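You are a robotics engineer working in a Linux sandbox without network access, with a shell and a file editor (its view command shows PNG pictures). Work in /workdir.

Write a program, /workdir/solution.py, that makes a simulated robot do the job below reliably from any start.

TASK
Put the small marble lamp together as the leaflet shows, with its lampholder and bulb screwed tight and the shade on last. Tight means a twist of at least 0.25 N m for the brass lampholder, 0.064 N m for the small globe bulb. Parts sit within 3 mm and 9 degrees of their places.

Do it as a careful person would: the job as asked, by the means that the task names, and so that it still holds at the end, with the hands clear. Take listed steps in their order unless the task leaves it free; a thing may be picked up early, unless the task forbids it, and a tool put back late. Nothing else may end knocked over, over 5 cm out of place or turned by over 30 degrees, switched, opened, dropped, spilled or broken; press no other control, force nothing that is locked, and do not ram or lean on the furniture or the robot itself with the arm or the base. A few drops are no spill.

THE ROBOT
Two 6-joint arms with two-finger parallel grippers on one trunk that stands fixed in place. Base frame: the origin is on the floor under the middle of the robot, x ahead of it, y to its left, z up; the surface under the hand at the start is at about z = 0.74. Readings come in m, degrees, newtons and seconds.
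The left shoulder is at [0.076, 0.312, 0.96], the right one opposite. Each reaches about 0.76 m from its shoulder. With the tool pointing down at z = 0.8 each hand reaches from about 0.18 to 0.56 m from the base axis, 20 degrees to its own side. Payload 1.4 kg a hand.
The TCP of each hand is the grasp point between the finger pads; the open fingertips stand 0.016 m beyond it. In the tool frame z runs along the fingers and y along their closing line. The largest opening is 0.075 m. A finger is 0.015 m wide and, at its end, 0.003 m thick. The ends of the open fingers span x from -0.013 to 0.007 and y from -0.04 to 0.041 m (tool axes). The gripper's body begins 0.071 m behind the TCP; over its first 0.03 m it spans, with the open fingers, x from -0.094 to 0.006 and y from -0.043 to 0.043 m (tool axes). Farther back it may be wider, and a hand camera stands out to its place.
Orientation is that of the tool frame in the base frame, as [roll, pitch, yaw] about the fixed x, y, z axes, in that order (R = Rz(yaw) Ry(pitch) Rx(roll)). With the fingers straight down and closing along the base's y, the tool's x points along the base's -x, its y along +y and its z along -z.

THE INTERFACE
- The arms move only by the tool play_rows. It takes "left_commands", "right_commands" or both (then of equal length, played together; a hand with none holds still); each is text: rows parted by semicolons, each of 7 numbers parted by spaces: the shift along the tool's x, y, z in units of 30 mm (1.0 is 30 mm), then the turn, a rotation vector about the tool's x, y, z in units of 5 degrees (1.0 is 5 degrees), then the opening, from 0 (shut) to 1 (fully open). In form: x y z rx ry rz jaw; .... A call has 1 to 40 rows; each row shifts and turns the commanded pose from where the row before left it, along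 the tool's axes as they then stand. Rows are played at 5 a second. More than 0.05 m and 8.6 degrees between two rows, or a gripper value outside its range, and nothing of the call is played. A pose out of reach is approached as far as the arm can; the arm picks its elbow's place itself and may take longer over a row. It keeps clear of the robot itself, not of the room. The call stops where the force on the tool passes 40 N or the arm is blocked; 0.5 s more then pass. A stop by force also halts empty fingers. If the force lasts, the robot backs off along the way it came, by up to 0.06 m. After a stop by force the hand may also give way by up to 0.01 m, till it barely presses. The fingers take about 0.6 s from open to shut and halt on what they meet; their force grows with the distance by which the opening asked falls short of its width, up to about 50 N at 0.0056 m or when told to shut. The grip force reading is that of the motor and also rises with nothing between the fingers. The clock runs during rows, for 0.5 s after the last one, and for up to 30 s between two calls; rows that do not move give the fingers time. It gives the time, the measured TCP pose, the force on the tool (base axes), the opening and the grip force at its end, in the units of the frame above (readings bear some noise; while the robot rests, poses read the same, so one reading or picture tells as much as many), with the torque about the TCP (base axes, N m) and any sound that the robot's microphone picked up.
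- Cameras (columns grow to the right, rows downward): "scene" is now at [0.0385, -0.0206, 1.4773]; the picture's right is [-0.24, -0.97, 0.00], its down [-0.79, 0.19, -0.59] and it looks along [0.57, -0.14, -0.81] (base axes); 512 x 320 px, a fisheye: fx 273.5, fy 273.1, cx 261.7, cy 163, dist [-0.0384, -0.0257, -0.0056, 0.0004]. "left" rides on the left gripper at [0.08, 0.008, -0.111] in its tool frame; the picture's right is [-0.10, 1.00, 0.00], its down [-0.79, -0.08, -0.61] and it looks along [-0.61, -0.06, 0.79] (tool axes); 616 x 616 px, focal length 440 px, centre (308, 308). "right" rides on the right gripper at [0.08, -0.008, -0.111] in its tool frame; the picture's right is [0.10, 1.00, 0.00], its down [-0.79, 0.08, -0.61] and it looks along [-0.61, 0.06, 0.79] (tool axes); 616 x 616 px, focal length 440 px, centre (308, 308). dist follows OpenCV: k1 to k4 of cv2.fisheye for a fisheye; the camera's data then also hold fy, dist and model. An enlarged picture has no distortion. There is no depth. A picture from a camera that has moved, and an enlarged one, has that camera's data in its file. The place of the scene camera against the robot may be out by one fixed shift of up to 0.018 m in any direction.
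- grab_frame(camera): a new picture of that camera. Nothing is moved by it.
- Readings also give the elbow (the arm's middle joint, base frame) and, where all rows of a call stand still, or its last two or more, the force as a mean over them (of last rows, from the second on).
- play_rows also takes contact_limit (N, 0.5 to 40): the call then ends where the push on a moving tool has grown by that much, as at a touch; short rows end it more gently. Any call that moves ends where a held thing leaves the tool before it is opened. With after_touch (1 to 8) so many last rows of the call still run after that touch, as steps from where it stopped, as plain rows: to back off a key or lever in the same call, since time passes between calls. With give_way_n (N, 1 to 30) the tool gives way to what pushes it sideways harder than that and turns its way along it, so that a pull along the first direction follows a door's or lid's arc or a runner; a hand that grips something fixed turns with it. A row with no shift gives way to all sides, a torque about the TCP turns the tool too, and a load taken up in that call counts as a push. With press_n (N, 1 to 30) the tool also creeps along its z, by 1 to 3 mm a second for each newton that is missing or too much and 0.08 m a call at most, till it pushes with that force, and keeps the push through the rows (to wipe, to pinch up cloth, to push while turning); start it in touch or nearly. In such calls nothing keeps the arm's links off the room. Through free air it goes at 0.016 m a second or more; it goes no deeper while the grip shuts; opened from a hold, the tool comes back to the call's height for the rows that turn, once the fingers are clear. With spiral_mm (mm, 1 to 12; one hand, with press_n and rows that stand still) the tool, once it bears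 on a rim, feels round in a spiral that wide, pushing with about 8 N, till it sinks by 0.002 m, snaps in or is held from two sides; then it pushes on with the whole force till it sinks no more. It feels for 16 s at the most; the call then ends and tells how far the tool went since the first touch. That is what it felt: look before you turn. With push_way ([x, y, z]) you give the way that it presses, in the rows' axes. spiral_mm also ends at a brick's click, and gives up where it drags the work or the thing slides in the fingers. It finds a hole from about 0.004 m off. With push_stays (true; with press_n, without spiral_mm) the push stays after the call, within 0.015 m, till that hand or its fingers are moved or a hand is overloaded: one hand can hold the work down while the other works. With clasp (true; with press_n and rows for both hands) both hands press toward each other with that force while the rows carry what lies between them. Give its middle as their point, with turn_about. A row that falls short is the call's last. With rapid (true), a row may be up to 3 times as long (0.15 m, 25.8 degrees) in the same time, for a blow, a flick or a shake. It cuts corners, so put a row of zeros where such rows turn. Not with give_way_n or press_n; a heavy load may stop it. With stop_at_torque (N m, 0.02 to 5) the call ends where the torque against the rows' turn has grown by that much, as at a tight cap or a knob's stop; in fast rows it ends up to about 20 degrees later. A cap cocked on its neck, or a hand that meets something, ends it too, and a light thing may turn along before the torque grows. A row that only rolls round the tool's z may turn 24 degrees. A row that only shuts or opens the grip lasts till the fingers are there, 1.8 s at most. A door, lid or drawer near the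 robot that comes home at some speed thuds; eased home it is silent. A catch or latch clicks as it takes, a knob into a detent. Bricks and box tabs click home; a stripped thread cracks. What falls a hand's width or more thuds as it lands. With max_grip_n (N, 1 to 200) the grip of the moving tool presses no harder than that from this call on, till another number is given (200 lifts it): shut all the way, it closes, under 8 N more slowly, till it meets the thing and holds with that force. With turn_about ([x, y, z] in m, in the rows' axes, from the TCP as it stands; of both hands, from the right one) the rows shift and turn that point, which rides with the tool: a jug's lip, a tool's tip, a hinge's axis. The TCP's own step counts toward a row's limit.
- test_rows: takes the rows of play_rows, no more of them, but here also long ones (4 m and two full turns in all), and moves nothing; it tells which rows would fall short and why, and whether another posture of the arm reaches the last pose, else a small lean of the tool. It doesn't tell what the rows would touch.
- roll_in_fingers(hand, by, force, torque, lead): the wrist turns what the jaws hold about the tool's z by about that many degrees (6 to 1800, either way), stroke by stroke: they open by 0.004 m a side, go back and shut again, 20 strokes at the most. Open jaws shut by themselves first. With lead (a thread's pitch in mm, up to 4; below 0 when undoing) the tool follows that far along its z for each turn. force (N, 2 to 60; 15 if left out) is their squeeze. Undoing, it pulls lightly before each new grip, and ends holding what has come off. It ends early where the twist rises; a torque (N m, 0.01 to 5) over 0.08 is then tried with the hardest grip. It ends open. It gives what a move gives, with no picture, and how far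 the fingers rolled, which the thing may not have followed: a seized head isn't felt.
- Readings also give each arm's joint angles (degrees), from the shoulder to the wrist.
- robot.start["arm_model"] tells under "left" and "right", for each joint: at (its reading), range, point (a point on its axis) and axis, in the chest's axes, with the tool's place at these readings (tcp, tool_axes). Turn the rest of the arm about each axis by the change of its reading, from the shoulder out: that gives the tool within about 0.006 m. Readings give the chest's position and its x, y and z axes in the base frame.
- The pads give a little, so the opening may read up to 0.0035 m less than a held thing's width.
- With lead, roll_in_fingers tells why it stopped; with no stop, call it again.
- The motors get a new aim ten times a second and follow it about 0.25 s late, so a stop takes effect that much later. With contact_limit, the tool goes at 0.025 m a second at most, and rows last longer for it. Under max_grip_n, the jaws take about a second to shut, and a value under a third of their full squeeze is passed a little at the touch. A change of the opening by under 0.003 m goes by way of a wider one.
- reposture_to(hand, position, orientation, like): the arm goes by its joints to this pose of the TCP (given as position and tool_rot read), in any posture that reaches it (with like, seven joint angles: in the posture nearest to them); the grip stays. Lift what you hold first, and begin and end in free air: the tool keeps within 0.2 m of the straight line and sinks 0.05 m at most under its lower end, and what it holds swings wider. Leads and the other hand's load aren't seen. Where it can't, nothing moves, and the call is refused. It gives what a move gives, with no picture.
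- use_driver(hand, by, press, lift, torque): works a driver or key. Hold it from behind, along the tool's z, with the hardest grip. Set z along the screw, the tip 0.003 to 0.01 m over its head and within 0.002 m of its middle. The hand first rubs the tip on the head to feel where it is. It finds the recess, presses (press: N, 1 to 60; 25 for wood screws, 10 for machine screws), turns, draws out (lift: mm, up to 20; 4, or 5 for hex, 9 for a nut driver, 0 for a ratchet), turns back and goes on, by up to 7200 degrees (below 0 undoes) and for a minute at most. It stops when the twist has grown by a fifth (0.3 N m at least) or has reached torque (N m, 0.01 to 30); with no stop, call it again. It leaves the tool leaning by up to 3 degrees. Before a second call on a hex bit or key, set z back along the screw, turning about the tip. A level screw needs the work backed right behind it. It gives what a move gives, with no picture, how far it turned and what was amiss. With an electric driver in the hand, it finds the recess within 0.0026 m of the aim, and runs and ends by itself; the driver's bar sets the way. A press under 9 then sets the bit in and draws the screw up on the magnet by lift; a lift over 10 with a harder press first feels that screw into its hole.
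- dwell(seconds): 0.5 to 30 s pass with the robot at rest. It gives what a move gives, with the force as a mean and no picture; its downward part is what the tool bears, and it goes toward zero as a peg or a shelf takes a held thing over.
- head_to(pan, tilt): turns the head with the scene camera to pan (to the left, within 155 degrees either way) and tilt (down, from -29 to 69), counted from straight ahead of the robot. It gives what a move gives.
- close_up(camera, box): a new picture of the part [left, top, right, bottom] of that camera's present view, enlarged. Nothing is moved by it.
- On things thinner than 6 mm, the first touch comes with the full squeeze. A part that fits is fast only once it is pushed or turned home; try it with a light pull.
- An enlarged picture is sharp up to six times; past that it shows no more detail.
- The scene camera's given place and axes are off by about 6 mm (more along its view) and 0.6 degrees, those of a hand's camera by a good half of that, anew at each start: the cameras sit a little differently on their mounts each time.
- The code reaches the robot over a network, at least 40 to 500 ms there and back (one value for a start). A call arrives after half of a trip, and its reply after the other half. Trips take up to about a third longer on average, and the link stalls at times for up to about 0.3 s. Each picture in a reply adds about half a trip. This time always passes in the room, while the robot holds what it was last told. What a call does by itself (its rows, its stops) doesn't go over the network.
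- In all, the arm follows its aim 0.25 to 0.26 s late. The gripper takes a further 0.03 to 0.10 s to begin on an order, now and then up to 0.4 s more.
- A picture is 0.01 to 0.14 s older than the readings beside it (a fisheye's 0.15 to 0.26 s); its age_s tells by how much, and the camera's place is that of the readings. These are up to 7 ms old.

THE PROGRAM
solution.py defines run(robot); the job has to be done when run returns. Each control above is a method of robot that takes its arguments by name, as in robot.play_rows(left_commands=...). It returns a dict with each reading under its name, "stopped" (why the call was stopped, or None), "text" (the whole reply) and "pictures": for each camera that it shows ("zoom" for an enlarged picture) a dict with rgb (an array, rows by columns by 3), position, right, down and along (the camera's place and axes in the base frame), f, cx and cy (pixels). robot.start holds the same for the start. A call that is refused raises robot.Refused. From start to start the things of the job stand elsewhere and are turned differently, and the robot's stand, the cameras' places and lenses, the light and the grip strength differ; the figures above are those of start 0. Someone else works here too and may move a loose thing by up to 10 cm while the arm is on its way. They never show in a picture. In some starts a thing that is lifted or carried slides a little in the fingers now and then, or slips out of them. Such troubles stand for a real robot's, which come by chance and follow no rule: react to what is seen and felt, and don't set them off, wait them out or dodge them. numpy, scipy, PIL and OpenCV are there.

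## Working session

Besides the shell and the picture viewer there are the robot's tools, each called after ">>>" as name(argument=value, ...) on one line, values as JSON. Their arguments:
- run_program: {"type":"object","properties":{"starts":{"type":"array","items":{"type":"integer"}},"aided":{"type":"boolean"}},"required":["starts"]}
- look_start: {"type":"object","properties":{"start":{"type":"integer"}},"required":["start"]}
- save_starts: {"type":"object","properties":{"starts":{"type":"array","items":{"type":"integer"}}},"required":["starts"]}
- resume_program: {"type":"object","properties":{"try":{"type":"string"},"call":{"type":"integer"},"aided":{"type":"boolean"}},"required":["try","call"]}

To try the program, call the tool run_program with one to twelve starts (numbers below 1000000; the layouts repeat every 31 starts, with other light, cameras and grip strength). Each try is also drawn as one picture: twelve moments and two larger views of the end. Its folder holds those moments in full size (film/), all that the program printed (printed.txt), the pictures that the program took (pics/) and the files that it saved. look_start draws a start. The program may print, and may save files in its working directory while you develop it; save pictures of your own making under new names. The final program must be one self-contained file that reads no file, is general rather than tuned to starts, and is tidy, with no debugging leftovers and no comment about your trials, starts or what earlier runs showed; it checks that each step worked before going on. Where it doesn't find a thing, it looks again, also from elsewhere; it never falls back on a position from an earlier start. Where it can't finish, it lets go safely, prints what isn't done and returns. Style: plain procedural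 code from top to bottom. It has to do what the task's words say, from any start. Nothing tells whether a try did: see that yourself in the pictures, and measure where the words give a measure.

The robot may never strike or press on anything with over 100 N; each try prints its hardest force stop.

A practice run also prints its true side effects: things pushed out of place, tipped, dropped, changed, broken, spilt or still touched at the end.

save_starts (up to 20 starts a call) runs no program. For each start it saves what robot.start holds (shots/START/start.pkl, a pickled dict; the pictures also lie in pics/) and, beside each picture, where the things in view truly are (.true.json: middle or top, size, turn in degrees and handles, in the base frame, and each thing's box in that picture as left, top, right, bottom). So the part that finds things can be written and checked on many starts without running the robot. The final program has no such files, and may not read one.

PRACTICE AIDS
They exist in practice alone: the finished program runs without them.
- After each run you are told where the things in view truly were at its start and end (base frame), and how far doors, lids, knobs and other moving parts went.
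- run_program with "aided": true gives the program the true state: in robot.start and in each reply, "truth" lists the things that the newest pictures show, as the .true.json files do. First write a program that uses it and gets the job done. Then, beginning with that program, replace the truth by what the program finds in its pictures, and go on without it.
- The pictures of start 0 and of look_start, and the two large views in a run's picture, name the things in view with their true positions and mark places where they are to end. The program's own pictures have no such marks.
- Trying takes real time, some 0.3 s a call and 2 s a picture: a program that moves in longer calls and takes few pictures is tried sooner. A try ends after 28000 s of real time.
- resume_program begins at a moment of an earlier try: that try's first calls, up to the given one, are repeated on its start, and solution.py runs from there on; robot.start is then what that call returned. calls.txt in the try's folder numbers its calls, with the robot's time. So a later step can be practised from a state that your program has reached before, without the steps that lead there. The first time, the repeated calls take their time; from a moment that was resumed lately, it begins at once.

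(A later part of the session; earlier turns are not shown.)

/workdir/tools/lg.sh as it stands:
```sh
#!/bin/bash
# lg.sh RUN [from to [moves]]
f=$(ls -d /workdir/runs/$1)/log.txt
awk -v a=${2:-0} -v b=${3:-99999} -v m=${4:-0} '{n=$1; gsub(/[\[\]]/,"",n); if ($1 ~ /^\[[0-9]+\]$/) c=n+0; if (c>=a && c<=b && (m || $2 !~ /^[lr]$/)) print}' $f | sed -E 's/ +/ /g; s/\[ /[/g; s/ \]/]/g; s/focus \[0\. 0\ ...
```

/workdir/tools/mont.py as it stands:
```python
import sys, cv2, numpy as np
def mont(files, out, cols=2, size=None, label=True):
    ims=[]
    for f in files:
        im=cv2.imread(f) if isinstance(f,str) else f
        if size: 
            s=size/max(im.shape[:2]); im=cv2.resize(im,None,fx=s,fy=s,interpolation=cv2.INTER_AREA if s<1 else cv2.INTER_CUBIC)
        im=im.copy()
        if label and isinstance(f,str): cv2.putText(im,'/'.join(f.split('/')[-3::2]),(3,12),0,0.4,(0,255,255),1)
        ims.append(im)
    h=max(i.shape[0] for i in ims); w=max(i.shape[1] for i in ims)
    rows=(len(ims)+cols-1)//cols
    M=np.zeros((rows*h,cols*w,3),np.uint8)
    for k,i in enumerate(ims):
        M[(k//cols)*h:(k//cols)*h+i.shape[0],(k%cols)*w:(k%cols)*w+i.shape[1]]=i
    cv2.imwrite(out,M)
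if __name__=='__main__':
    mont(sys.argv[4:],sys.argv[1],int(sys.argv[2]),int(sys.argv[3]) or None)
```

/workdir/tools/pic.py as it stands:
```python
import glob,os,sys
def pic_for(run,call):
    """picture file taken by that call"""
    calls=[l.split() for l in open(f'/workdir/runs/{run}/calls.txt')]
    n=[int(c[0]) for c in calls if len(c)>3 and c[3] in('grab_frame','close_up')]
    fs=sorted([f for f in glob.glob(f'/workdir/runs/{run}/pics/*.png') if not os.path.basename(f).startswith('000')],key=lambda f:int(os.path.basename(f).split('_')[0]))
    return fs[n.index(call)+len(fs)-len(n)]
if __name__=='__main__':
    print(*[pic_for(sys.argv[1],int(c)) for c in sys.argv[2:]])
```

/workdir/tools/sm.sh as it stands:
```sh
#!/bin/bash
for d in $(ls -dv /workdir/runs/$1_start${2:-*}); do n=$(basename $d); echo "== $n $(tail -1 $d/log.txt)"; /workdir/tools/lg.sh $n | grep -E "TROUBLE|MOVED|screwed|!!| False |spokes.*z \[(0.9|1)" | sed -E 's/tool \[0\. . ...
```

>>> run_program(starts=[76,77,93,95,96,97,98,100,101,102,103,106], aided=true)

```text
start 76: the program ran to its end; ended at 928 s after 709 calls; force stops 0; side effects: none; picture: runs/041_start76/film.png
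truly, at the start (base frame, m): tall marble taper middle [0.357, 0.012, 0.77], turned 121.0 degrees; brass band middle [0.44, 0.215, 0.757], turned -90.0 degrees; brass band middle [0.44, 0.145, 0.757], turned -90.0 degrees; brass band middle [0.44, 0.075, 0.757], turned -90.0 degrees; green marble block middle [0.39, 0.316, 0.747], turned -39.0 degrees; green marble block middle [0.274, 0.116, 0.747], turned 88.0 degrees; flared marble block middle [0.47, -0.084, 0.765], turned 58.0 degrees; small linen lampshade middle [0.29, -0.342, 0.785], turned -107.0 degrees; brass lampholder middle [0.21, -0.183, 0.759], turned 132.0 degrees; small globe bulb middle [0.471, -0.468, 0.772], turned 138.0 degrees; marble lamp foot middle [0.355, -0.13, 0.835], turned -90.0 degrees; leaflet middle [0.656, 0.006, 0.873], turned -81.0 degrees
truly, at the end (base frame, m): tall marble taper middle [0.355, -0.131, 0.794], turned 90.0 degrees; brass band middle [0.355, -0.13, 0.826], turned 180.0 degrees; green marble block middle [0.355, -0.13, 0.836], turned 90.0 degrees; flared marble block middle [0.355, -0.13, 0.892], turned 89.0 degrees; small linen lampshade middle [0.357, -0.129, 0.978], turned 31.0 degrees; brass lampholder middle [0.355, -0.13, 0.936], turned 116.0 degrees; small globe bulb middle [0.355, -0.13, 0.971], turned -42.0 degrees; model shelf middle [0.305, 0.855, 0.757], turned 0.0 degrees; model end panel middle [0.43, 0.838, 0.782], turned -180.0 degrees
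The lamp is put together.

start 77: the program ran to its end; ended at 1094 s after 843 calls; force stops 0; side effects: none; picture: runs/041_start77/film.png
truly, at the start (base frame, m): tall marble taper middle [0.389, 0.455, 0.77], turned -42.0 degrees; brass band middle [0.44, 0.315, 0.757], turned -90.0 degrees; brass band middle [0.44, 0.245, 0.757], turned -90.0 degrees; brass band middle [0.44, 0.175, 0.757], turned -90.0 degrees; green marble block middle [0.306, 0.228, 0.747], turned -160.0 degrees; green marble block middle [0.511, 0.063, 0.747], turned -115.0 degrees; flared marble block middle [0.221, -0.028, 0.765], turned 107.0 degrees; brass lampholder middle [0.21, -0.223, 0.759], turned 4.0 degrees; small globe bulb middle [0.386, -0.162, 0.772], turned 179.0 degrees; marble lamp foot middle [0.355, -0.03, 0.835], turned -90.0 degrees; leaflet middle [0.681, -0.084, 0.873], turned -83.0 degrees
truly, at the end (base frame, m): tall marble taper middle [0.354, -0.032, 0.794], turned -90.0 degrees; flared marble block middle [0.355, -0.031, 0.892], turned 90.0 degrees; small linen lampshade middle [0.342, -0.053, 0.984], turned -6.0 degrees; brass lampholder middle [0.354, -0.031, 0.936], turned -3.0 degrees; small globe bulb middle [0.354, -0.031, 0.971], turned -90.0 degrees
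After 4 of 10 parts: the left arm stopped: stopped in row 14 (left hand): the held thing left the tool; the commanded pose is now the measured one.
After 9 of 10 parts: the shade doesn't go down.
After 9 of 10 parts: the lamp's foot isn't in sight.
After 9 of 10 parts: the lamp's foot isn't in sight.
After 9 of 10 parts: the lamp's foot isn't in sight.
After 9 of 10 parts: the lamp's foot isn't in sight.
After 9 of 10 parts: the lamp's foot isn't in sight.
After 9 of 10 parts: the lamp's foot isn't in sight.
After 9 of 10 parts: the lamp's foot isn't in sight.
After 9 of 10 parts: the lamp's foot isn't in sight.
After 9 of 10 parts: the lamp's foot isn't in sight.
After 9 of 10 parts: the lamp's foot isn't in sight.
After 9 of 10 parts: the lamp's foot isn't in sight.
Not fitted: shade.

start 93: the program ran to its end; ended at 1056 s after 817 calls; force stops 0; side effects: none; picture: runs/041_start93/film.png
truly, at the start (base frame, m): tall marble taper middle [0.612, 0.143, 0.77], turned 130.0 degrees; brass band middle [0.54, 0.315, 0.757], turned -90.0 degrees; brass band middle [0.54, 0.245, 0.757], turned -90.0 degrees; brass band middle [0.54, 0.175, 0.757], turned -90.0 degrees; green marble block middle [0.685, 0.233, 0.747], turned 110.0 degrees; green marble block middle [0.332, 0.318, 0.747], turned -158.0 degrees; flared marble block middle [0.301, -0.144, 0.765], turned -124.0 degrees; small linen lampshade middle [0.532, -0.312, 0.785], turned -80.0 degrees; brass lampholder middle [0.552, -0.157, 0.759], turned 78.0 degrees; small globe bulb middle [0.351, -0.49, 0.772], turned 176.0 degrees; marble lamp foot middle [0.455, -0.03, 0.835], turned -90.0 degrees
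truly, at the end (base frame, m): tall marble taper middle [0.455, -0.03, 0.794], turned 89.0 degrees; brass band middle [0.455, -0.03, 0.845], turned 180.0 degrees; brass band middle [0.455, -0.03, 0.826], turned 179.0 degrees; green marble block middle [0.455, -0.03, 0.836], turned -180.0 degrees; small linen lampshade middle [0.454, -0.03, 0.978], turned 31.0 degrees; brass lampholder middle [0.455, -0.03, 0.936], turned 178.0 degrees; small globe bulb middle [0.455, -0.03, 0.971], turned -49.0 degrees
After 7 of 10 parts: the holder isn't where it should be.
After 7 of 10 parts: the holder isn't between the fingers.
After 7 of 10 parts: the holder isn't where it should be.
The lamp is put together.

start 95: the program ran to its end; ended at 1027 s after 744 calls; force stops 0; side effects: none; picture: runs/041_start95/film.png
truly, at the start (base frame, m): tall marble taper middle [0.481, 0.138, 0.77], turned 177.0 degrees; brass band middle [0.44, 0.415, 0.757], turned -90.0 degrees; brass band middle [0.44, 0.345, 0.757], turned -90.0 degrees; brass band middle [0.44, 0.275, 0.757], turned -90.0 degrees; green marble block middle [0.347, 0.279, 0.747], turned -68.0 degrees; green marble block middle [0.586, 0.427, 0.747], turned -107.0 degrees; flared marble block middle [0.281, -0.109, 0.765], turned -50.0 degrees; small linen lampshade middle [0.499, -0.316, 0.785], turned -65.0 degrees; brass lampholder middle [0.402, -0.098, 0.759], turned 101.0 degrees; small globe bulb middle [0.229, -0.225, 0.772], turned 150.0 degrees; marble lamp foot middle [0.355, 0.07, 0.835], turned -90.0 degrees; leaflet middle [0.661, 0.055, 0.873], turned -90.0 degrees
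truly, at the end (base frame, m): tall marble taper middle [0.356, 0.07, 0.794], turned -180.0 degrees; flared marble block middle [0.355, 0.07, 0.892], turned 0.0 degrees; small linen lampshade middle [0.357, 0.07, 0.978], turned 31.0 degrees; brass lampholder middle [0.355, 0.07, 0.936], turned 176.0 degrees; small globe bulb middle [0.355, 0.07, 0.971], turned -154.0 degrees
The lamp is put together.

start 96: the program ran to its end; ended at 1049 s after 705 calls; force stops 0; side effects: none; picture: runs/041_start96/film.png
truly, at the start (base frame, m): tall marble taper middle [0.47, 0.381, 0.77], turned 87.0 degrees; brass band middle [0.49, 0.265, 0.757], turned -90.0 degrees; brass band middle [0.49, 0.195, 0.757], turned -90.0 degrees; brass band middle [0.49, 0.125, 0.757], turned -90.0 degrees; green marble block middle [0.533, 0.001, 0.747], turned 178.0 degrees; green marble block middle [0.32, 0.282, 0.747], turned -22.0 degrees; flared marble block middle [0.276, -0.105, 0.765], turned 40.0 degrees; small linen lampshade middle [0.465, -0.344, 0.785], turned -112.0 degrees; brass lampholder middle [0.265, -0.368, 0.759], turned 21.0 degrees; marble lamp foot middle [0.405, -0.08, 0.835], turned -90.0 degrees; leaflet middle [0.699, -0.165, 0.873], turned -90.0 degrees
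truly, at the end (base frame, m): tall marble taper middle [0.405, -0.08, 0.794], turned 0.0 degrees; brass band middle [0.405, -0.081, 0.845], turned 180.0 degrees; brass band middle [0.405, -0.08, 0.864], turned 180.0 degrees; brass band middle [0.405, -0.081, 0.826], turned 0.0 degrees; green marble block middle [0.405, -0.08, 0.855], turned -180.0 degrees; green marble block middle [0.405, -0.08, 0.836], turned 180.0 degrees; flared marble block middle [0.405, -0.08, 0.892], turned -1.0 degrees; small linen lampshade middle [0.407, -0.08, 0.978], turned 29.0 degrees; brass lampholder middle [0.405, -0.08, 0.936], turned 175.0 degrees; small globe bulb middle [0.405, -0.08, 0.971], turned -105.0 degrees
The lamp is put together.

start 97: the program ran to its end; ended at 1054 s after 765 calls; force stops 0; side effects: none; picture: runs/041_start97/film.png
truly, at the start (base frame, m): tall marble taper middle [0.346, 0.059, 0.77], turned 69.0 degrees; brass band middle [0.44, 0.265, 0.757], turned -90.0 degrees; brass band middle [0.44, 0.195, 0.757], turned -90.0 degrees; brass band middle [0.44, 0.125, 0.757], turned -90.0 degrees; green marble block middle [0.328, 0.244, 0.747], turned -40.0 degrees; green marble block middle [0.303, 0.17, 0.747], turned -29.0 degrees; flared marble block middle [0.281, -0.31, 0.765], turned -69.0 degrees; small linen lampshade middle [0.434, -0.281, 0.785], turned -32.0 degrees; brass lampholder middle [0.263, -0.218, 0.759], turned 64.0 degrees; small globe bulb middle [0.53, -0.456, 0.772], turned -118.0 degrees; marble lamp foot middle [0.355, -0.08, 0.835], turned -90.0 degrees; leaflet middle [0.67, 0.019, 0.873], turned -87.0 degrees
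truly, at the end (base frame, m): tall marble taper middle [0.355, -0.08, 0.794], turned 90.0 degrees; brass band middle [0.355, -0.08, 0.864], turned 180.0 degrees; brass band middle [0.355, -0.08, 0.826], turned 0.0 degrees; green marble block middle [0.355, -0.08, 0.855], turned 0.0 degrees; flared marble block middle [0.355, -0.08, 0.892], turned 90.0 degrees; small linen lampshade middle [0.353, -0.08, 0.978], turned 30.0 degrees; brass lampholder middle [0.354, -0.08, 0.936], turned 41.0 degrees; small globe bulb middle [0.354, -0.08, 0.971], turned -91.0 degrees; model shelf middle [0.305, 0.905, 0.757], turned 0.0 degrees
After 1 of 10 parts: the left arm stopped: stopped in row 3 (left hand): the held thing left the tool; the commanded pose is now the measured one.
The lamp is put together.

start 98: the program ran to its end; ended at 879 s after 721 calls; force stops 0; side effects: none; picture: runs/041_start98/film.png
truly, at the start (base frame, m): tall marble taper middle [0.347, 0.367, 0.77], turned 157.0 degrees; brass band middle [0.49, 0.265, 0.757], turned -90.0 degrees; brass band middle [0.49, 0.195, 0.757], turned -90.0 degrees; brass band middle [0.49, 0.125, 0.757], turned -90.0 degrees; green marble block middle [0.311, 0.239, 0.747], turned -43.0 degrees; green marble block middle [0.387, 0.208, 0.747], turned 82.0 degrees; flared marble block middle [0.331, 0.095, 0.765], turned -38.0 degrees; small linen lampshade middle [0.465, -0.253, 0.785], turned -90.0 degrees; brass lampholder middle [0.257, -0.051, 0.759], turned 175.0 degrees; marble lamp foot middle [0.405, -0.08, 0.835], turned -90.0 degrees
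truly, at the end (base frame, m): tall marble taper middle [0.405, -0.081, 0.794], turned 0.0 degrees; brass band middle [0.405, -0.08, 0.826], turned 180.0 degrees; brass band middle [0.405, -0.08, 0.845], turned 180.0 degrees; brass band middle [0.405, -0.08, 0.864], turned 179.0 degrees; green marble block middle [0.405, -0.08, 0.836], turned 90.0 degrees; flared marble block middle [0.405, -0.08, 0.892], turned -90.0 degrees; small linen lampshade middle [0.406, -0.08, 0.978], turned -93.0 degrees; brass lampholder middle [0.405, -0.08, 0.936], turned 149.0 degrees; small globe bulb middle [0.405, -0.08, 0.971], turned 148.0 degrees; model shelf middle [0.355, 0.905, 0.757], turned 0.0 degrees
The lamp is put together.

start 100: the program ran to its end; ended at 954 s after 750 calls; force stops 0; side effects: none; picture: runs/041_start100/film.png
truly, at the start (base frame, m): tall marble taper middle [0.346, 0.366, 0.77], turned 23.0 degrees; brass band middle [0.54, 0.365, 0.757], turned -90.0 degrees; brass band middle [0.54, 0.295, 0.757], turned -90.0 degrees; brass band middle [0.54, 0.225, 0.757], turned -90.0 degrees; green marble block middle [0.399, 0.21, 0.747], turned 102.0 degrees; green marble block middle [0.45, 0.346, 0.747], turned 168.0 degrees; flared marble block middle [0.326, 0.17, 0.765], turned -46.0 degrees; small linen lampshade middle [0.476, -0.218, 0.785], turned 93.0 degrees; brass lampholder middle [0.331, -0.05, 0.759], turned -4.0 degrees; small globe bulb middle [0.314, -0.17, 0.772], turned -56.0 degrees; marble lamp foot middle [0.455, 0.02, 0.835], turned -90.0 degrees
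truly, at the end (base frame, m): tall marble taper middle [0.455, 0.02, 0.794], turned 0.0 degrees; brass band middle [0.455, 0.02, 0.845], turned -180.0 degrees; brass band middle [0.455, 0.02, 0.826], turned -179.0 degrees; brass band middle [0.456, 0.019, 0.864], turned 180.0 degrees; green marble block middle [0.455, 0.02, 0.836], turned 90.0 degrees; flared marble block middle [0.456, 0.02, 0.892], turned 180.0 degrees; small linen lampshade middle [0.455, 0.021, 0.978], turned 153.0 degrees; brass lampholder middle [0.455, 0.02, 0.936], turned 20.0 degrees; small globe bulb middle [0.455, 0.02, 0.971], turned -40.0 degrees
The lamp is put together.

start 101: the program ran to its end; ended at 1046 s after 752 calls; force stops 0; side effects: none; picture: runs/041_start101/film.png
truly, at the start (base frame, m): tall marble taper middle [0.329, 0.054, 0.77], turned -63.0 degrees; brass band middle [0.54, 0.315, 0.757], turned -90.0 degrees; brass band middle [0.54, 0.245, 0.757], turned -90.0 degrees; brass band middle [0.54, 0.175, 0.757], turned -90.0 degrees; green marble block middle [0.45, 0.119, 0.747], turned -141.0 degrees; green marble block middle [0.317, 0.16, 0.747], turned 4.0 degrees; flared marble block middle [0.489, -0.159, 0.765], turned 68.0 degrees; small linen lampshade middle [0.474, -0.317, 0.785], turned 40.0 degrees; brass lampholder middle [0.314, -0.201, 0.759], turned 89.0 degrees; small globe bulb middle [0.286, -0.413, 0.772], turned 170.0 degrees; marble lamp foot middle [0.455, -0.03, 0.835], turned -90.0 degrees
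truly, at the end (base frame, m): tall marble taper middle [0.455, -0.03, 0.794], turned -91.0 degrees; brass band middle [0.455, -0.03, 0.826], turned 179.0 degrees; brass band middle [0.455, -0.03, 0.845], turned 179.0 degrees; green marble block middle [0.455, -0.03, 0.836], turned 179.0 degrees; flared marble block middle [0.455, -0.03, 0.892], turned 0.0 degrees; small linen lampshade middle [0.454, -0.029, 0.977], turned 150.0 degrees; brass lampholder middle [0.455, -0.03, 0.935], turned 156.0 degrees; small globe bulb middle [0.455, -0.03, 0.971], turned -25.0 degrees
After 6 of 10 parts: the flared isn't where it should be.
The lamp is put together.

start 102: the program ran to its end; ended at 1101 s after 758 calls; force stops 0; side effects: none; picture: runs/041_start102/film.png
truly, at the start (base frame, m): tall marble taper middle [0.345, 0.124, 0.77], turned -117.0 degrees; brass band middle [0.54, 0.315, 0.757], turned -90.0 degrees; brass band middle [0.54, 0.245, 0.757], turned -90.0 degrees; brass band middle [0.54, 0.175, 0.757], turned -90.0 degrees; green marble block middle [0.455, 0.266, 0.747], turned -163.0 degrees; green marble block middle [0.395, 0.402, 0.747], turned -165.0 degrees; flared marble block middle [0.342, 0.034, 0.765], turned 6.0 degrees; small linen lampshade middle [0.588, -0.354, 0.785], turned -151.0 degrees; brass lampholder middle [0.319, -0.074, 0.759], turned -84.0 degrees; small globe bulb middle [0.343, -0.29, 0.772], turned -163.0 degrees; marble lamp foot middle [0.455, -0.03, 0.835], turned -90.0 degrees
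truly, at the end (base frame, m): tall marble taper middle [0.455, -0.03, 0.794], turned -90.0 degrees; brass band middle [0.455, -0.031, 0.826], turned 179.0 degrees; brass band middle [0.454, -0.03, 0.845], turned -180.0 degrees; green marble block middle [0.455, -0.03, 0.836], turned 180.0 degrees; flared marble block middle [0.454, -0.03, 0.892], turned 0.0 degrees; small linen lampshade middle [0.454, -0.029, 0.978], turned -89.0 degrees; brass lampholder middle [0.455, -0.03, 0.936], turned -64.0 degrees; small globe bulb middle [0.455, -0.03, 0.971], turned -43.0 degrees
After 2 of 10 parts: the green isn't where it should be.
The lamp is put together.

start 103: the program ran to its end; ended at 1436 s after 937 calls; force stops 0; side effects: none; picture: runs/041_start103/film.png
truly, at the start (base frame, m): tall marble taper middle [0.264, 0.313, 0.77], turned -133.0 degrees; brass band middle [0.49, 0.315, 0.757], turned -90.0 degrees; brass band middle [0.49, 0.245, 0.757], turned -90.0 degrees; brass band middle [0.49, 0.175, 0.757], turned -90.0 degrees; green marble block middle [0.387, 0.22, 0.747], turned -102.0 degrees; green marble block middle [0.284, 0.229, 0.747], turned 97.0 degrees; flared marble block middle [0.273, 0.017, 0.765], turned 124.0 degrees; small linen lampshade middle [0.567, -0.385, 0.785], turned -165.0 degrees; brass lampholder middle [0.329, -0.188, 0.759], turned 41.0 degrees; small globe bulb middle [0.262, -0.102, 0.772], turned 48.0 degrees; marble lamp foot middle [0.405, -0.03, 0.835], turned -90.0 degrees
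truly, at the end (base frame, m): tall marble taper middle [0.406, -0.031, 0.794], turned -91.0 degrees; brass band middle [0.405, -0.03, 0.826], turned 180.0 degrees; green marble block middle [0.405, -0.031, 0.836], turned 90.0 degrees; small linen lampshade middle [0.405, -0.029, 0.978], turned -90.0 degrees; brass lampholder middle [0.405, -0.03, 0.936], turned -1.0 degrees; small globe bulb middle [0.405, -0.03, 0.971], turned 19.0 degrees
After 3 of 10 parts: the left arm stopped: stopped in row 9 (left hand): the held thing left the tool; the commanded pose is now the measured one.
After 3 of 10 parts: the band lies askew.
After 5 of 10 parts: the band isn't where it should be.
After 5 of 10 parts: the band lies askew.
After 5 of 10 parts: the left hand touches something.
After 5 of 10 parts: the band lies askew.
After 9 of 10 parts: the shade doesn't go down.
The lamp is put together.

start 106: the program ran to its end; ended at 1135 s after 867 calls; force stops 0; side effects: none; picture: runs/041_start106/film.png
truly, at the start (base frame, m): tall marble taper middle [0.609, -0.007, 0.77], turned -150.0 degrees; brass band middle [0.54, 0.315, 0.757], turned -90.0 degrees; brass band middle [0.54, 0.245, 0.757], turned -90.0 degrees; brass band middle [0.54, 0.175, 0.757], turned -90.0 degrees; green marble block middle [0.284, 0.158, 0.747], turned -2.0 degrees; green marble block middle [0.357, 0.354, 0.747], turned 179.0 degrees; flared marble block middle [0.413, -0.268, 0.765], turned -94.0 degrees; small linen lampshade middle [0.549, -0.297, 0.785], turned -86.0 degrees; brass lampholder middle [0.314, 0.047, 0.759], turned -127.0 degrees; small globe bulb middle [0.556, -0.171, 0.772], turned 69.0 degrees; marble lamp foot middle [0.455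, -0.03, 0.835], turned -90.0 degrees
truly, at the end (base frame, m): tall marble taper middle [0.453, -0.031, 0.794], turned -91.0 degrees; brass band middle [0.453, -0.031, 0.864], turned 179.0 degrees; brass band middle [0.453, -0.031, 0.826], turned 179.0 degrees; brass band middle [0.454, -0.032, 0.845], turned 179.0 degrees; green marble block middle [0.453, -0.031, 0.855], turned -1.0 degrees; green marble block middle [0.454, -0.031, 0.836], turned -1.0 degrees; flared marble block middle [0.454, -0.031, 0.892], turned -1.0 degrees; small linen lampshade middle [0.453, -0.03, 0.978], turned 29.0 degrees; brass lampholder middle [0.453, -0.031, 0.936], turned -125.0 degrees; small globe bulb middle [0.453, -0.031, 0.971], turned 174.0 degrees
After 0 of 10 parts: the right hand's camera doesn't show the lamp's foot.
After 0 of 10 parts: the left hand's camera doesn't show the lamp's foot.
After 0 of 10 parts: the taper lies askew.
After 0 of 10 parts: the taper isn't between the fingers.
After 0 of 10 parts: the taper lies askew.
After 0 of 10 parts: the taper lies askew.
After 2 of 10 parts: the green isn't where it should be.
The lamp is put together.
```

```bash
cd /workdir; for s in 77 93 103 106; do tools/sm.sh 041 $s 170 | grep -v "foot isnt in sight"; done; n=$(grep -m1 "==== step 9" runs/041_start77/log.txt | tr -d '[]' | cut -d' ' -f1); tools/lg.sh 041_start77 $n $((n+62)) | cut -c1-210
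```

```text
== 041_start77 [843] real 2191 cpu 64 routes 5
[222] !! play_rows stopped in row 14 left hand: the held thing left the tool
[222] TROUBLE the left arm stopped: stopped in row 14 left hand: the held thing left the tool
[227] ** MOVED green marble block [0.508 0.11 0.747] -132.0 0
[550] screwed 107 median 0.07 last [0.13 0.23 0.22 0.13 0.25 0.14 0.55 0.48]
[698] screwed 74 median 0.06 last [0.07 0.04 0.07 0.07 0.16 0.1 0.33 0.23]
[722] spokes 123.6 -> 123.6 TRUE yaw -86.0 tilt 4 z [1.018 1.12] 
[727] spokes 120.5 -> 120.5 TRUE yaw -89.0 tilt 1 z [1.008 1.101] 
[762] TROUBLE the shade doesnt go down [slide_on]
== 041_start93 [817] real 2066 cpu 66 routes 4
[347] ** MOVED brass lampholder [0.59 -0.204 0.759] 78.0 0
[347] look right holder False [holder 0.06/233] tool [-0. 0. 0. 0. 0. 0.] focus [-0. 0. 0. 0.] TRUE yaw 78.0 tilt 0 z [0.74 0.778] 
[349] look right holder False [holder 0.06/235] 
[349] TROUBLE the holder isnt where it should be [take check_look]
[377] TROUBLE the holder isnt between the fingers [take close_on check_hold]
[391] look right holder False [holder 0.40/20] tool [-0. -0. 0. 0. 0. 0.] focus [-0. -0. 0. 0.] TRUE yaw 77.0 tilt 0 z [0.74 0.778] 
[393] look right holder False [holder 0.45/20] tool [-0. -0. 0. 0. 0. 0.] focus [-0. -0. 0. 0.] TRUE yaw 77.0 tilt 0 z [0.74 0.778] 
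[395] look right holder False [holder 0.45/20] tool [-0. 0. 0. 0. 0. 0.] focus [-0. -0. 0. 0.] TRUE yaw 77.0 tilt 0 z [0.74 0.778] 
[395] TROUBLE the holder isnt where it should be [take check_look]
[614] screwed 110 median 0.07 last [0.17 0.12 0.21 -0.06 0.21 0.28 0.48 0.6]
[764] screwed 74 median 0.05 last [0.05 -0.03 0.06 -0.01 0.1 0.15 0.26 0.47]
[787] spokes 119.9 -> 119.9 TRUE yaw 31.0 tilt 1 z [1.026 1.117] 
[794] spokes 120.5 -> 120.5 TRUE yaw 31.0 tilt 0 z [1.012 1.103] 
[817] spokes 120.1 -> 120.6 TRUE yaw 31.0 tilt 0 z [0.933 1.023] 
== 041_start103 [937] real 2554 cpu 73 routes 3
[58] ** MOVED tall marble taper [0.352 0.109 0.77] -30.0 0
[202] !! play_rows stopped in row 9 left hand: the held thing left the tool
[202] TROUBLE the left arm stopped: stopped in row 9 left hand: the held thing left the tool
[207] ** MOVED brass band [0.478 0.195 0.755] -105.0 16
[218] TROUBLE the band lies askew [take]
[317] look left band False [band 0.26/122] tool [-0. 0. 0. 0. 0. 0.] 
[319] look left band False [band 0.26/122] 
[319] TROUBLE the band isnt where it should be [take check_look]
[331] look left band False [band 0.47/125] 
[332] TROUBLE the band lies askew [take]
[356] TROUBLE the left hand touches something [take settle]
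[375] look left band False [band 0.22/123] tool [-0. -0. 0. 0. 0. 0.] focus [-0. 0. 0. 0.] TRUE yaw -105.0 tilt 16 z [0.746 0.764] 
[376] TROUBLE the band lies askew [take]
[647] screwed 101 median 0.07 last [0.1 0.1 0.14 0.2 0.24 0.27 0.47 0.39]
[797] screwed 77 median 0.05 last [0.05 0.14 0.15 0.16 0.18 0.11 0.21 0.22]
[821] spokes 121.4 -> 121.4 TRUE yaw -87.0 tilt 2 z [1.026 1.121] 
[827] spokes 122.3 -> 122.3 TRUE yaw -88.0 tilt 0 z [1.009 1.1] 
[832] spokes 119.4 -> 119.4 TRUE yaw -90.0 tilt 0 z [1.01 1.1] 
[836] spokes 120.0 -> 120.0 TRUE yaw -90.0 tilt 1 z [1.011 1.103] 
[870] TROUBLE the shade doesnt go down [slide_on]
[883] spokes 0.3 -> 49.8 TRUE yaw -41.0 tilt 0 z [0.933 1.023] 
[908] spokes -2.5 -> -2.5 TRUE yaw -93.0 tilt 2 z [1.024 1.121] 
[913] spokes -0.3 -> -0.3 TRUE yaw -91.0 tilt 1 z [1.009 1.101] 
[937] spokes 0.6 -> 0.1 TRUE yaw -90.0 tilt 0 z [0.933 1.023] 
== 041_start106 [867] real 2092 cpu 81 routes 4
[16] look right foot False [foot 0.48/277] 
[16] TROUBLE the right hands camera doesnt show the lamps foot [assemble calibrate]
[39] look left foot False [foot 0.18/332] 
[39] TROUBLE the left hands camera doesnt show the lamps foot [assemble calibrate]
[60] TROUBLE the taper lies askew [take]
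[97] TROUBLE the taper isnt between the fingers [take check_hold]
[111] TROUBLE the taper lies askew [take]
[243] ** MOVED green marble block [0.361 0.099 0.747] 8.0 0
[243] look left green False [green 0.01/128] 
[245] look left green False [green 0.01/128] tool [-0. 0. 0. 0. 0. 0.] focus [0. -0. 0. 0.] TRUE yaw 8.0 tilt 0 z [0.74 0.754] 
[245] TROUBLE the green isnt where it should be [take check_look]
[661] screwed 111 median 0.07 last [0.34 0.38 0.15 0.26 0.2 0.15 0.71 0.6]
[814] screwed 73 median 0.05 last [0.04 0.08 0.06 0.08 0.12 0.11 0.51 0.26]
[834] spokes 119.9 -> 119.9 TRUE yaw 30.0 tilt 4 z [1.017 1.123] 
[839] spokes 121.5 -> 121.5 TRUE yaw 30.0 tilt 1 z [1.009 1.102] 
[844] spokes 119.3 -> 119.3 TRUE yaw 28.0 tilt 1 z [1.009 1.102] 
[867] spokes 119.9 -> 118.9 TRUE yaw 29.0 tilt 0 z [0.933 1.023] 
[702] look right bulb True [bulb 0.94/83 0.77/52] tool [-0.3 -0.1 0.7 -0.1 -0.1 -0.] focus [0.3 -0.3 1.6 0.1] TRUE yaw -91.0 tilt 0 z [0.939 1.003] diff [-1.1 -2.6 1.7]
[702] ==== step 9 shade
[705] look right shade True [shade 0.97/143] tool [0.3 1.6 -1.2 -0.3 -0. 0.] focus [0.4 -2.2 0. 1.] TRUE yaw 100.0 tilt 0 z [0.74 0.83] diff [-4. -3.3 0.]
[710] look right shade True [shade 0.92/181] tool [0.3 0.1 0.2 0.4 -0.2 0.1] focus [-0.5 1.1 0. -0.4] TRUE yaw 100.0 tilt 0 z [0.74 0.83] diff [-4.6 -2.2 0.1]
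[721] look right foot True [foot 0.00/0 0.70/277 shade 0.82/184 0.64/169] tool [0.3 -1.6 -0.6 0.5 0.4 -0.] focus [0. 0. -0. 0.] TRUE yaw -90.0 tilt 0 z [0.74 0.931] diff [-1.3 -2.3 36.5]
[721] held [353.7 -24.2 1023.5] yaw 123.6 lean 3.7 in hand [-0.2 1.3 -0.6 -2.6 -3.4 -3.4] to lamp [-0.1 8.1 283.5] TRUE yaw -86.0 tilt 4 z [1.018 1.12] diff [-1.4 -5. -0.6]
[722] spokes 123.6 -> 123.6 TRUE yaw -86.0 tilt 4 z [1.018 1.12] diff [-1.4 -5. -0.6]
[726] look right foot True [foot 0.00/0 0.77/258 shade 0.88/174 0.66/152] tool [0.5 -0.6 0.2 0.1 0.2 -0.] focus [0. 0. -0. 0.] TRUE yaw -90.0 tilt 0 z [0.74 0.931] diff [-1.3 -2.3 36.5]
[726] held [352.9 -31.3 1009.1] yaw 120.5 lean 0.1 in hand [0.7 0.7 0.4 -0.1 0. -0.8] to lamp [-0.8 0.9 269.1] TRUE yaw -89.0 tilt 1 z [1.008 1.101] diff [-1.2 -5.4 -0.9]
[727] spokes 120.5 -> 120.5 TRUE yaw -89.0 tilt 1 z [1.008 1.101] diff [-1.2 -5.4 -0.9]
[762] TROUBLE the shade doesnt go down [assemble fit_part slide_on]
```

```bash
cd /workdir; tools/lg.sh 041_start77 726 765 1 | cut -c1-150; python3 tools/mont.py v/a.png 2 750 runs/041_start77/o0726_look.jpg runs/041_start103/o0835_look.jpg; python3 - <<'E'
import cv2,numpy as np,sys
sys.path.insert(0,'tools')
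from pic import pic_for
a=cv2.imread('runs/041_start77/o0726_look.jpg');b=cv2.imread('runs/041_start103/o0835_look.jpg')
print(a.shape)
c=cv2.imread(pic_for('041_start77',769));d=cv2.imread('runs/041_start103/o0883_survey.jpg')[100:600,500:1000]
h=a.shape[0]
cv2.imwrite('v/a.png',cv2.resize(np.vstack([np.hstack([a,cv2.resize(c,(h,h))]),np.hstack([b,cv2.resize(d,(h,h))])]),None,fx=.85,fy=.85,interpolation=cv2.INTER_AREA))
E
```

```text
[726] look right foot True [foot 0.00/0 0.77/258 shade 0.88/174 0.66/152] tool [0.5 -0.6 0.2 0.1 0.2 -0.] focus [0. 0. -0. 0.] TRUE yaw -90.0 tilt 0 z
[726] held [352.9 -31.3 1009.1] yaw 120.5 lean 0.1 in hand [0.7 0.7 0.4 -0.1 0. -0.8] to lamp [-0.8 0.9 269.1] TRUE yaw -89.0 tilt 1 z [1.008 1.101] d
[727] spokes 120.5 -> 120.5 TRUE yaw -89.0 tilt 1 z [1.008 1.101] diff [-1.2 -5.4 -0.9]
[728] r t993 n1 true [280.9 -30.5 1094.5] yaw 85.2 lag [1.1 0.5 -3.1 -0.2 0.1 0.1] F [0.5 0.4 -1.2] T [0.02 -0.02 0.01] Tz 0.03 o 3.4 g 22.9 
[729] r t994 n1 true [280.3 -30.9 1090.] yaw 85.0 lag [0.7 0.3 -3.5 -0.4 -0. 0.1] F [0.4 0.6 -1.3] T [-0.04 -0.08 -0.02] Tz 0.09 o 3.4 g 22.4 
[730] r t994 n1 true [280. -30.2 1086.2] yaw 85.2 lag [0.3 1. -3.3 -0.4 0.2 0.4] F [0.4 0.6 -1.2] T [-0.05 -0.02 0.04] Tz -0.02 o 3.4 g 22.9 
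[731] r t995 n1 true [281.2 -31.2 1082.7] yaw 84.9 lag [1.2 0.4 -2.8 -0.6 0.3 0.3] F [0.6 0.1 -0.9] T [-0.05 0.06 0.13] Tz -0.01 o 3.4 g 22.0 
[732] r t996 n1 true [280.7 -31.3 1079.8] yaw 85.0 lag [1.2 0.1 -3.1 -0.4 0.2 0.3] F [0.7 0.1 -1.1] T [-0. 0.05 0.13] Tz 0.01 o 3.4 g 22.2 
[733] r t997 n1 true [280.3 -30.5 1072.7] yaw 85.0 lag [0.9 0.6 -3.2 -0.5 0.3 0.4] F [0.7 0.2 -1.1] T [-0.02 0.07 0.14] Tz 0.03 o 3.4 g 22.1 
[734] r t998 n1 true [280.6 -30.5 1065.8] yaw 85.0 lag [1.1 0.8 -3.2 -0.3 0.3 0.4] F [0.7 0.4 -1.2] T [-0.01 0.06 0.11] Tz -0.01 o 3.4 g 21.9 
[735] r t999 n1 true [280.6 -31.3 1059.7] yaw 84.9 lag [1.2 0.2 -2.3 -0.3 0.3 0.3] F [0.7 -0. -0.9] T [0.04 0.09 0.16] Tz 0.01 o 3.4 g 22.0 
[736] r t999 n1 true [279.6 -30.5 1058.3] yaw 84.5 lag [0.3 0.7 -2.3 -0.3 0.1 -0.1] F [0.1 0.8 -0.9] T [-0.1 -0.07 -0.1] Tz 0.03 o 3.4 g 22.2 
[737] r t1000 n1 true [280. -31.4 1050.9] yaw 84.7 lag [0.2 -0. -1.6 -0.5 0.2 -0.1] F [0.1 0.3 -0.4] T [-0.11 -0.01 -0.01] Tz -0.01 o 3.4 g 22.7 
[738] r t1001 n1 true [281. -30.9 1042.8] yaw 84.6 lag [0.9 0.2 -1.8 -0.5 0.2 -0.4] F [0.1 0.6 -0.6] T [-0.13 -0.04 -0.12] Tz -0.06 o 3.4 g 22.8 
[739] r t1002 n1 true [279.9 -30. 1033.6] yaw 85.3 lag [0.1 1. -3.1 -0.3 -0.1 0.1] F [0.1 1.1 -1.3] T [-0.08 -0.13 -0.13] Tz -0.04 o 3.4 g 22.3 
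[740] r t1003 n1 true [279.9 -30.5 1033.] yaw 85.2 lag [-0.2 1. 4.2 0.2 -0.5 0.2] F [-0.9 -0.1 1.6] T [-0.15 -0.07 -0.04] Tz -0.05 o 3.4 g 21.7 
[741] r t1004 n1 true [277.8 -30.5 1031.] yaw 85.0 lag [-2.6 1.1 10. 1.1 -0.8 0.1] F [-2.2 -0.8 3.9] T [-0.12 -0.11 -0.12] Tz -0.15 o 3.4 g 22.3 
[742] r t1007 n14 true [279.4 -30.1 1031.8] yaw 85.0 lag [-1.1 0.7 0. 0.3 0.4 0.] F [-0.1 0.2 -0.1] T [0.04 0.02 -0.04] Tz 0.0 o 3.4 g 22.9 
[743] r t1008 n1 true [279.3 -30.1 1031.3] yaw 85.0 lag [-1.7 1.1 7. 1. -0. 0.1] F [-1.1 -0.8 2.6] T [0.04 0.07 -0.] Tz -0.01 o 3.4 g 22.9 
[744] r t1012 n14 true [279.5 -29.6 1031.8] yaw 85.0 lag [-1. 1.1 0.2 -0. 0.5 0.1] F [-0.2 0.4 0.] T [-0.07 0.03 -0.03] Tz -0.02 o 3.4 g 23.2 
[745] r t1012 n1 true [279. -30.1 1031.1] yaw 85.0 lag [-2. 1.3 6.9 0.8 -0. 0.] F [-1.4 -0.5 2.6] T [-0.06 0.01 -0.07] Tz -0.04 o 3.4 g 23.0 
[746] r t1016 n14 true [279.9 -30.9 1031.4] yaw 84.7 lag [-0.6 -0.1 -0.3 -0. 0.3 -0.3] F [-0.1 0.1 -0.1] T [0.01 0.01 -0.07] Tz 0.0 o 3.4 g 21.7 
[747] r t1017 n1 true [278.9 -30.6 1030.9] yaw 85.2 lag [-1.9 0.2 6.3 0.4 -0.1 0.] F [-1.3 -0.9 2.7] T [-0.09 0.01 -0.] Tz -0.06 o 3.4 g 22.8 
[748] r t1020 n14 true [279.3 -30.1 1031.4] yaw 84.8 lag [-1.1 0.6 0. -0.1 0.2 -0.1] F [-0.4 0.5 0.] T [-0.07 -0.05 -0.12] Tz -0.03 o 3.4 g 22.7 
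[749] r t1021 n1 true [279.4 -31.6 1030.9] yaw 84.7 lag [-1.7 -0.4 6.5 0.6 -0.3 -0.3] F [-1.5 -0.8 2.7] T [-0.04 -0.06 -0.13] Tz -0.06 o 3.4 g 22.5 
[750] r t1024 n14 true [279.9 -30.6 1031.3] yaw 84.7 lag [-0.5 0.2 -0.3 0.2 0.3 -0.3] F [0. 0.2 -0.3] T [0.08 0. -0.09] Tz -0.01 o 3.4 g 22.9 
[751] r t1025 n1 true [279.9 -31.1 1030.8] yaw 84.9 lag [-0.8 -0.1 6.2 0.8 0. -0.3] F [-0.8 -1.1 2.4] T [0.09 0.11 0.02] Tz -0.1 o 3.4 g 22.7 
[752] r t1026 n1 true [278.4 -30.5 1030.2] yaw 85.1 lag [-2.7 0.2 12.2 1.1 -0.3 -0.1] F [-2.2 -1.8 4.9] T [-0.04 0.05 -0.02] Tz -0.14 o 3.4 g 22.9 
[753] r t1030 n14 true [279.8 -30.8 1031.4] yaw 84.7 lag [-0.7 -0. 0.6 0.3 0.3 -0.3] F [-0.1 -0.1 0.1] T [0.08 0.04 -0.06] Tz -0.07 o 3.4 g 22.9 
[754] r t1030 n1 true [278.9 -30.5 1030.5] yaw 85.2 lag [-1.9 0.3 6.8 0.9 -0. 0.1] F [-1.1 -1.1 2.7] T [0.06 0.07 0.05] Tz -0.06 o 3.4 g 22.9 
[755] r t1034 n14 true [279.3 -30.9 1030.9] yaw 84.6 lag [-1.2 -0.1 -0. 0.2 0.2 -0.3] F [-0.4 0.3 -0.] T [0.02 -0.07 -0.17] Tz -0.01 o 3.4 g 23.2 
[756] r t1035 n1 true [279. -31. 1030.5] yaw 84.8 lag [-2.1 -0.2 6.2 0.7 -0.2 -0.3] F [-1.4 -0.7 2.5] T [0. -0.04 -0.13] Tz -0.07 o 3.4 g 23.1 
[757] r t1038 n14 true [279.8 -31.3 1031.1] yaw 84.6 lag [-0.7 -0.5 0.1 0.3 0.2 -0.3] F [-0.1 0. -0.] T [0.09 -0.02 -0.1] Tz 0.0 o 3.4 g 23.0 
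[758] r t1039 n1 true [279.1 -30.2 1030.8] yaw 85.0 lag [-1.8 0.3 6.6 0.5 -0.1 -0.2] F [-1.4 -0.8 2.7] T [-0.08 0. -0.06] Tz -0.1 o 3.4 g 22.4 
[759] r t1043 n14 true [279.4 -30.4 1031.3] yaw 84.8 lag [-1.1 0.3 0.2 0.2 0.3 -0.2] F [-0.3 0.3 -0.] T [0.01 -0.03 -0.11] Tz -0.04 o 3.4 g 23.1 
[760] r t1044 n1 true [278.7 -30.3 1030.7] yaw 85.1 lag [-2.3 0.7 6.6 0.7 -0.1 0.] F [-1.4 -0.7 2.6] T [-0.04 -0. -0.05] Tz -0.06 o 3.4 g 23.3 
[761] r t1047 n14 true [279.6 -30.8 1031.5] yaw 84.9 lag [-0.9 -0. 0.5 0.1 0.5 -0.] F [-0.1 -0.2 0.2] T [0.04 0.05 0.02] Tz -0.04 o 3.4 g 22.5 
[762] r t1048 n1 true [279.3 -30.9 1030.8] yaw 84.9 lag [-1.6 -0.1 7. 0.6 0. -0.1] F [-1.2 -1.2 2.9] T [0. 0.08 0.03] Tz -0.12 o 3.4 g 23.0 
[762] TROUBLE the shade doesnt go down [assemble fit_part slide_on]
[763] r t1050 n2 true [279. -30.8 1031.] yaw 85.0 lag [-0.3 -0. 0.2 0.3 0.1 0.] F [0.1 -0.2 0.] T [0.11 0.02 0.] Tz 0.01 o 24.5 g 0.0 
[764] r t1050 n1 true [279.1 -30.9 1036.3] yaw 84.9 lag [-0.2 -0.1 -1.4 0. 0.1 -0.1] F [0. 0.2 -0.7] T [0.09 -0.02 -0.05] Tz 0.02 o 24.5 g 0.0 
(616, 1128, 3)
```

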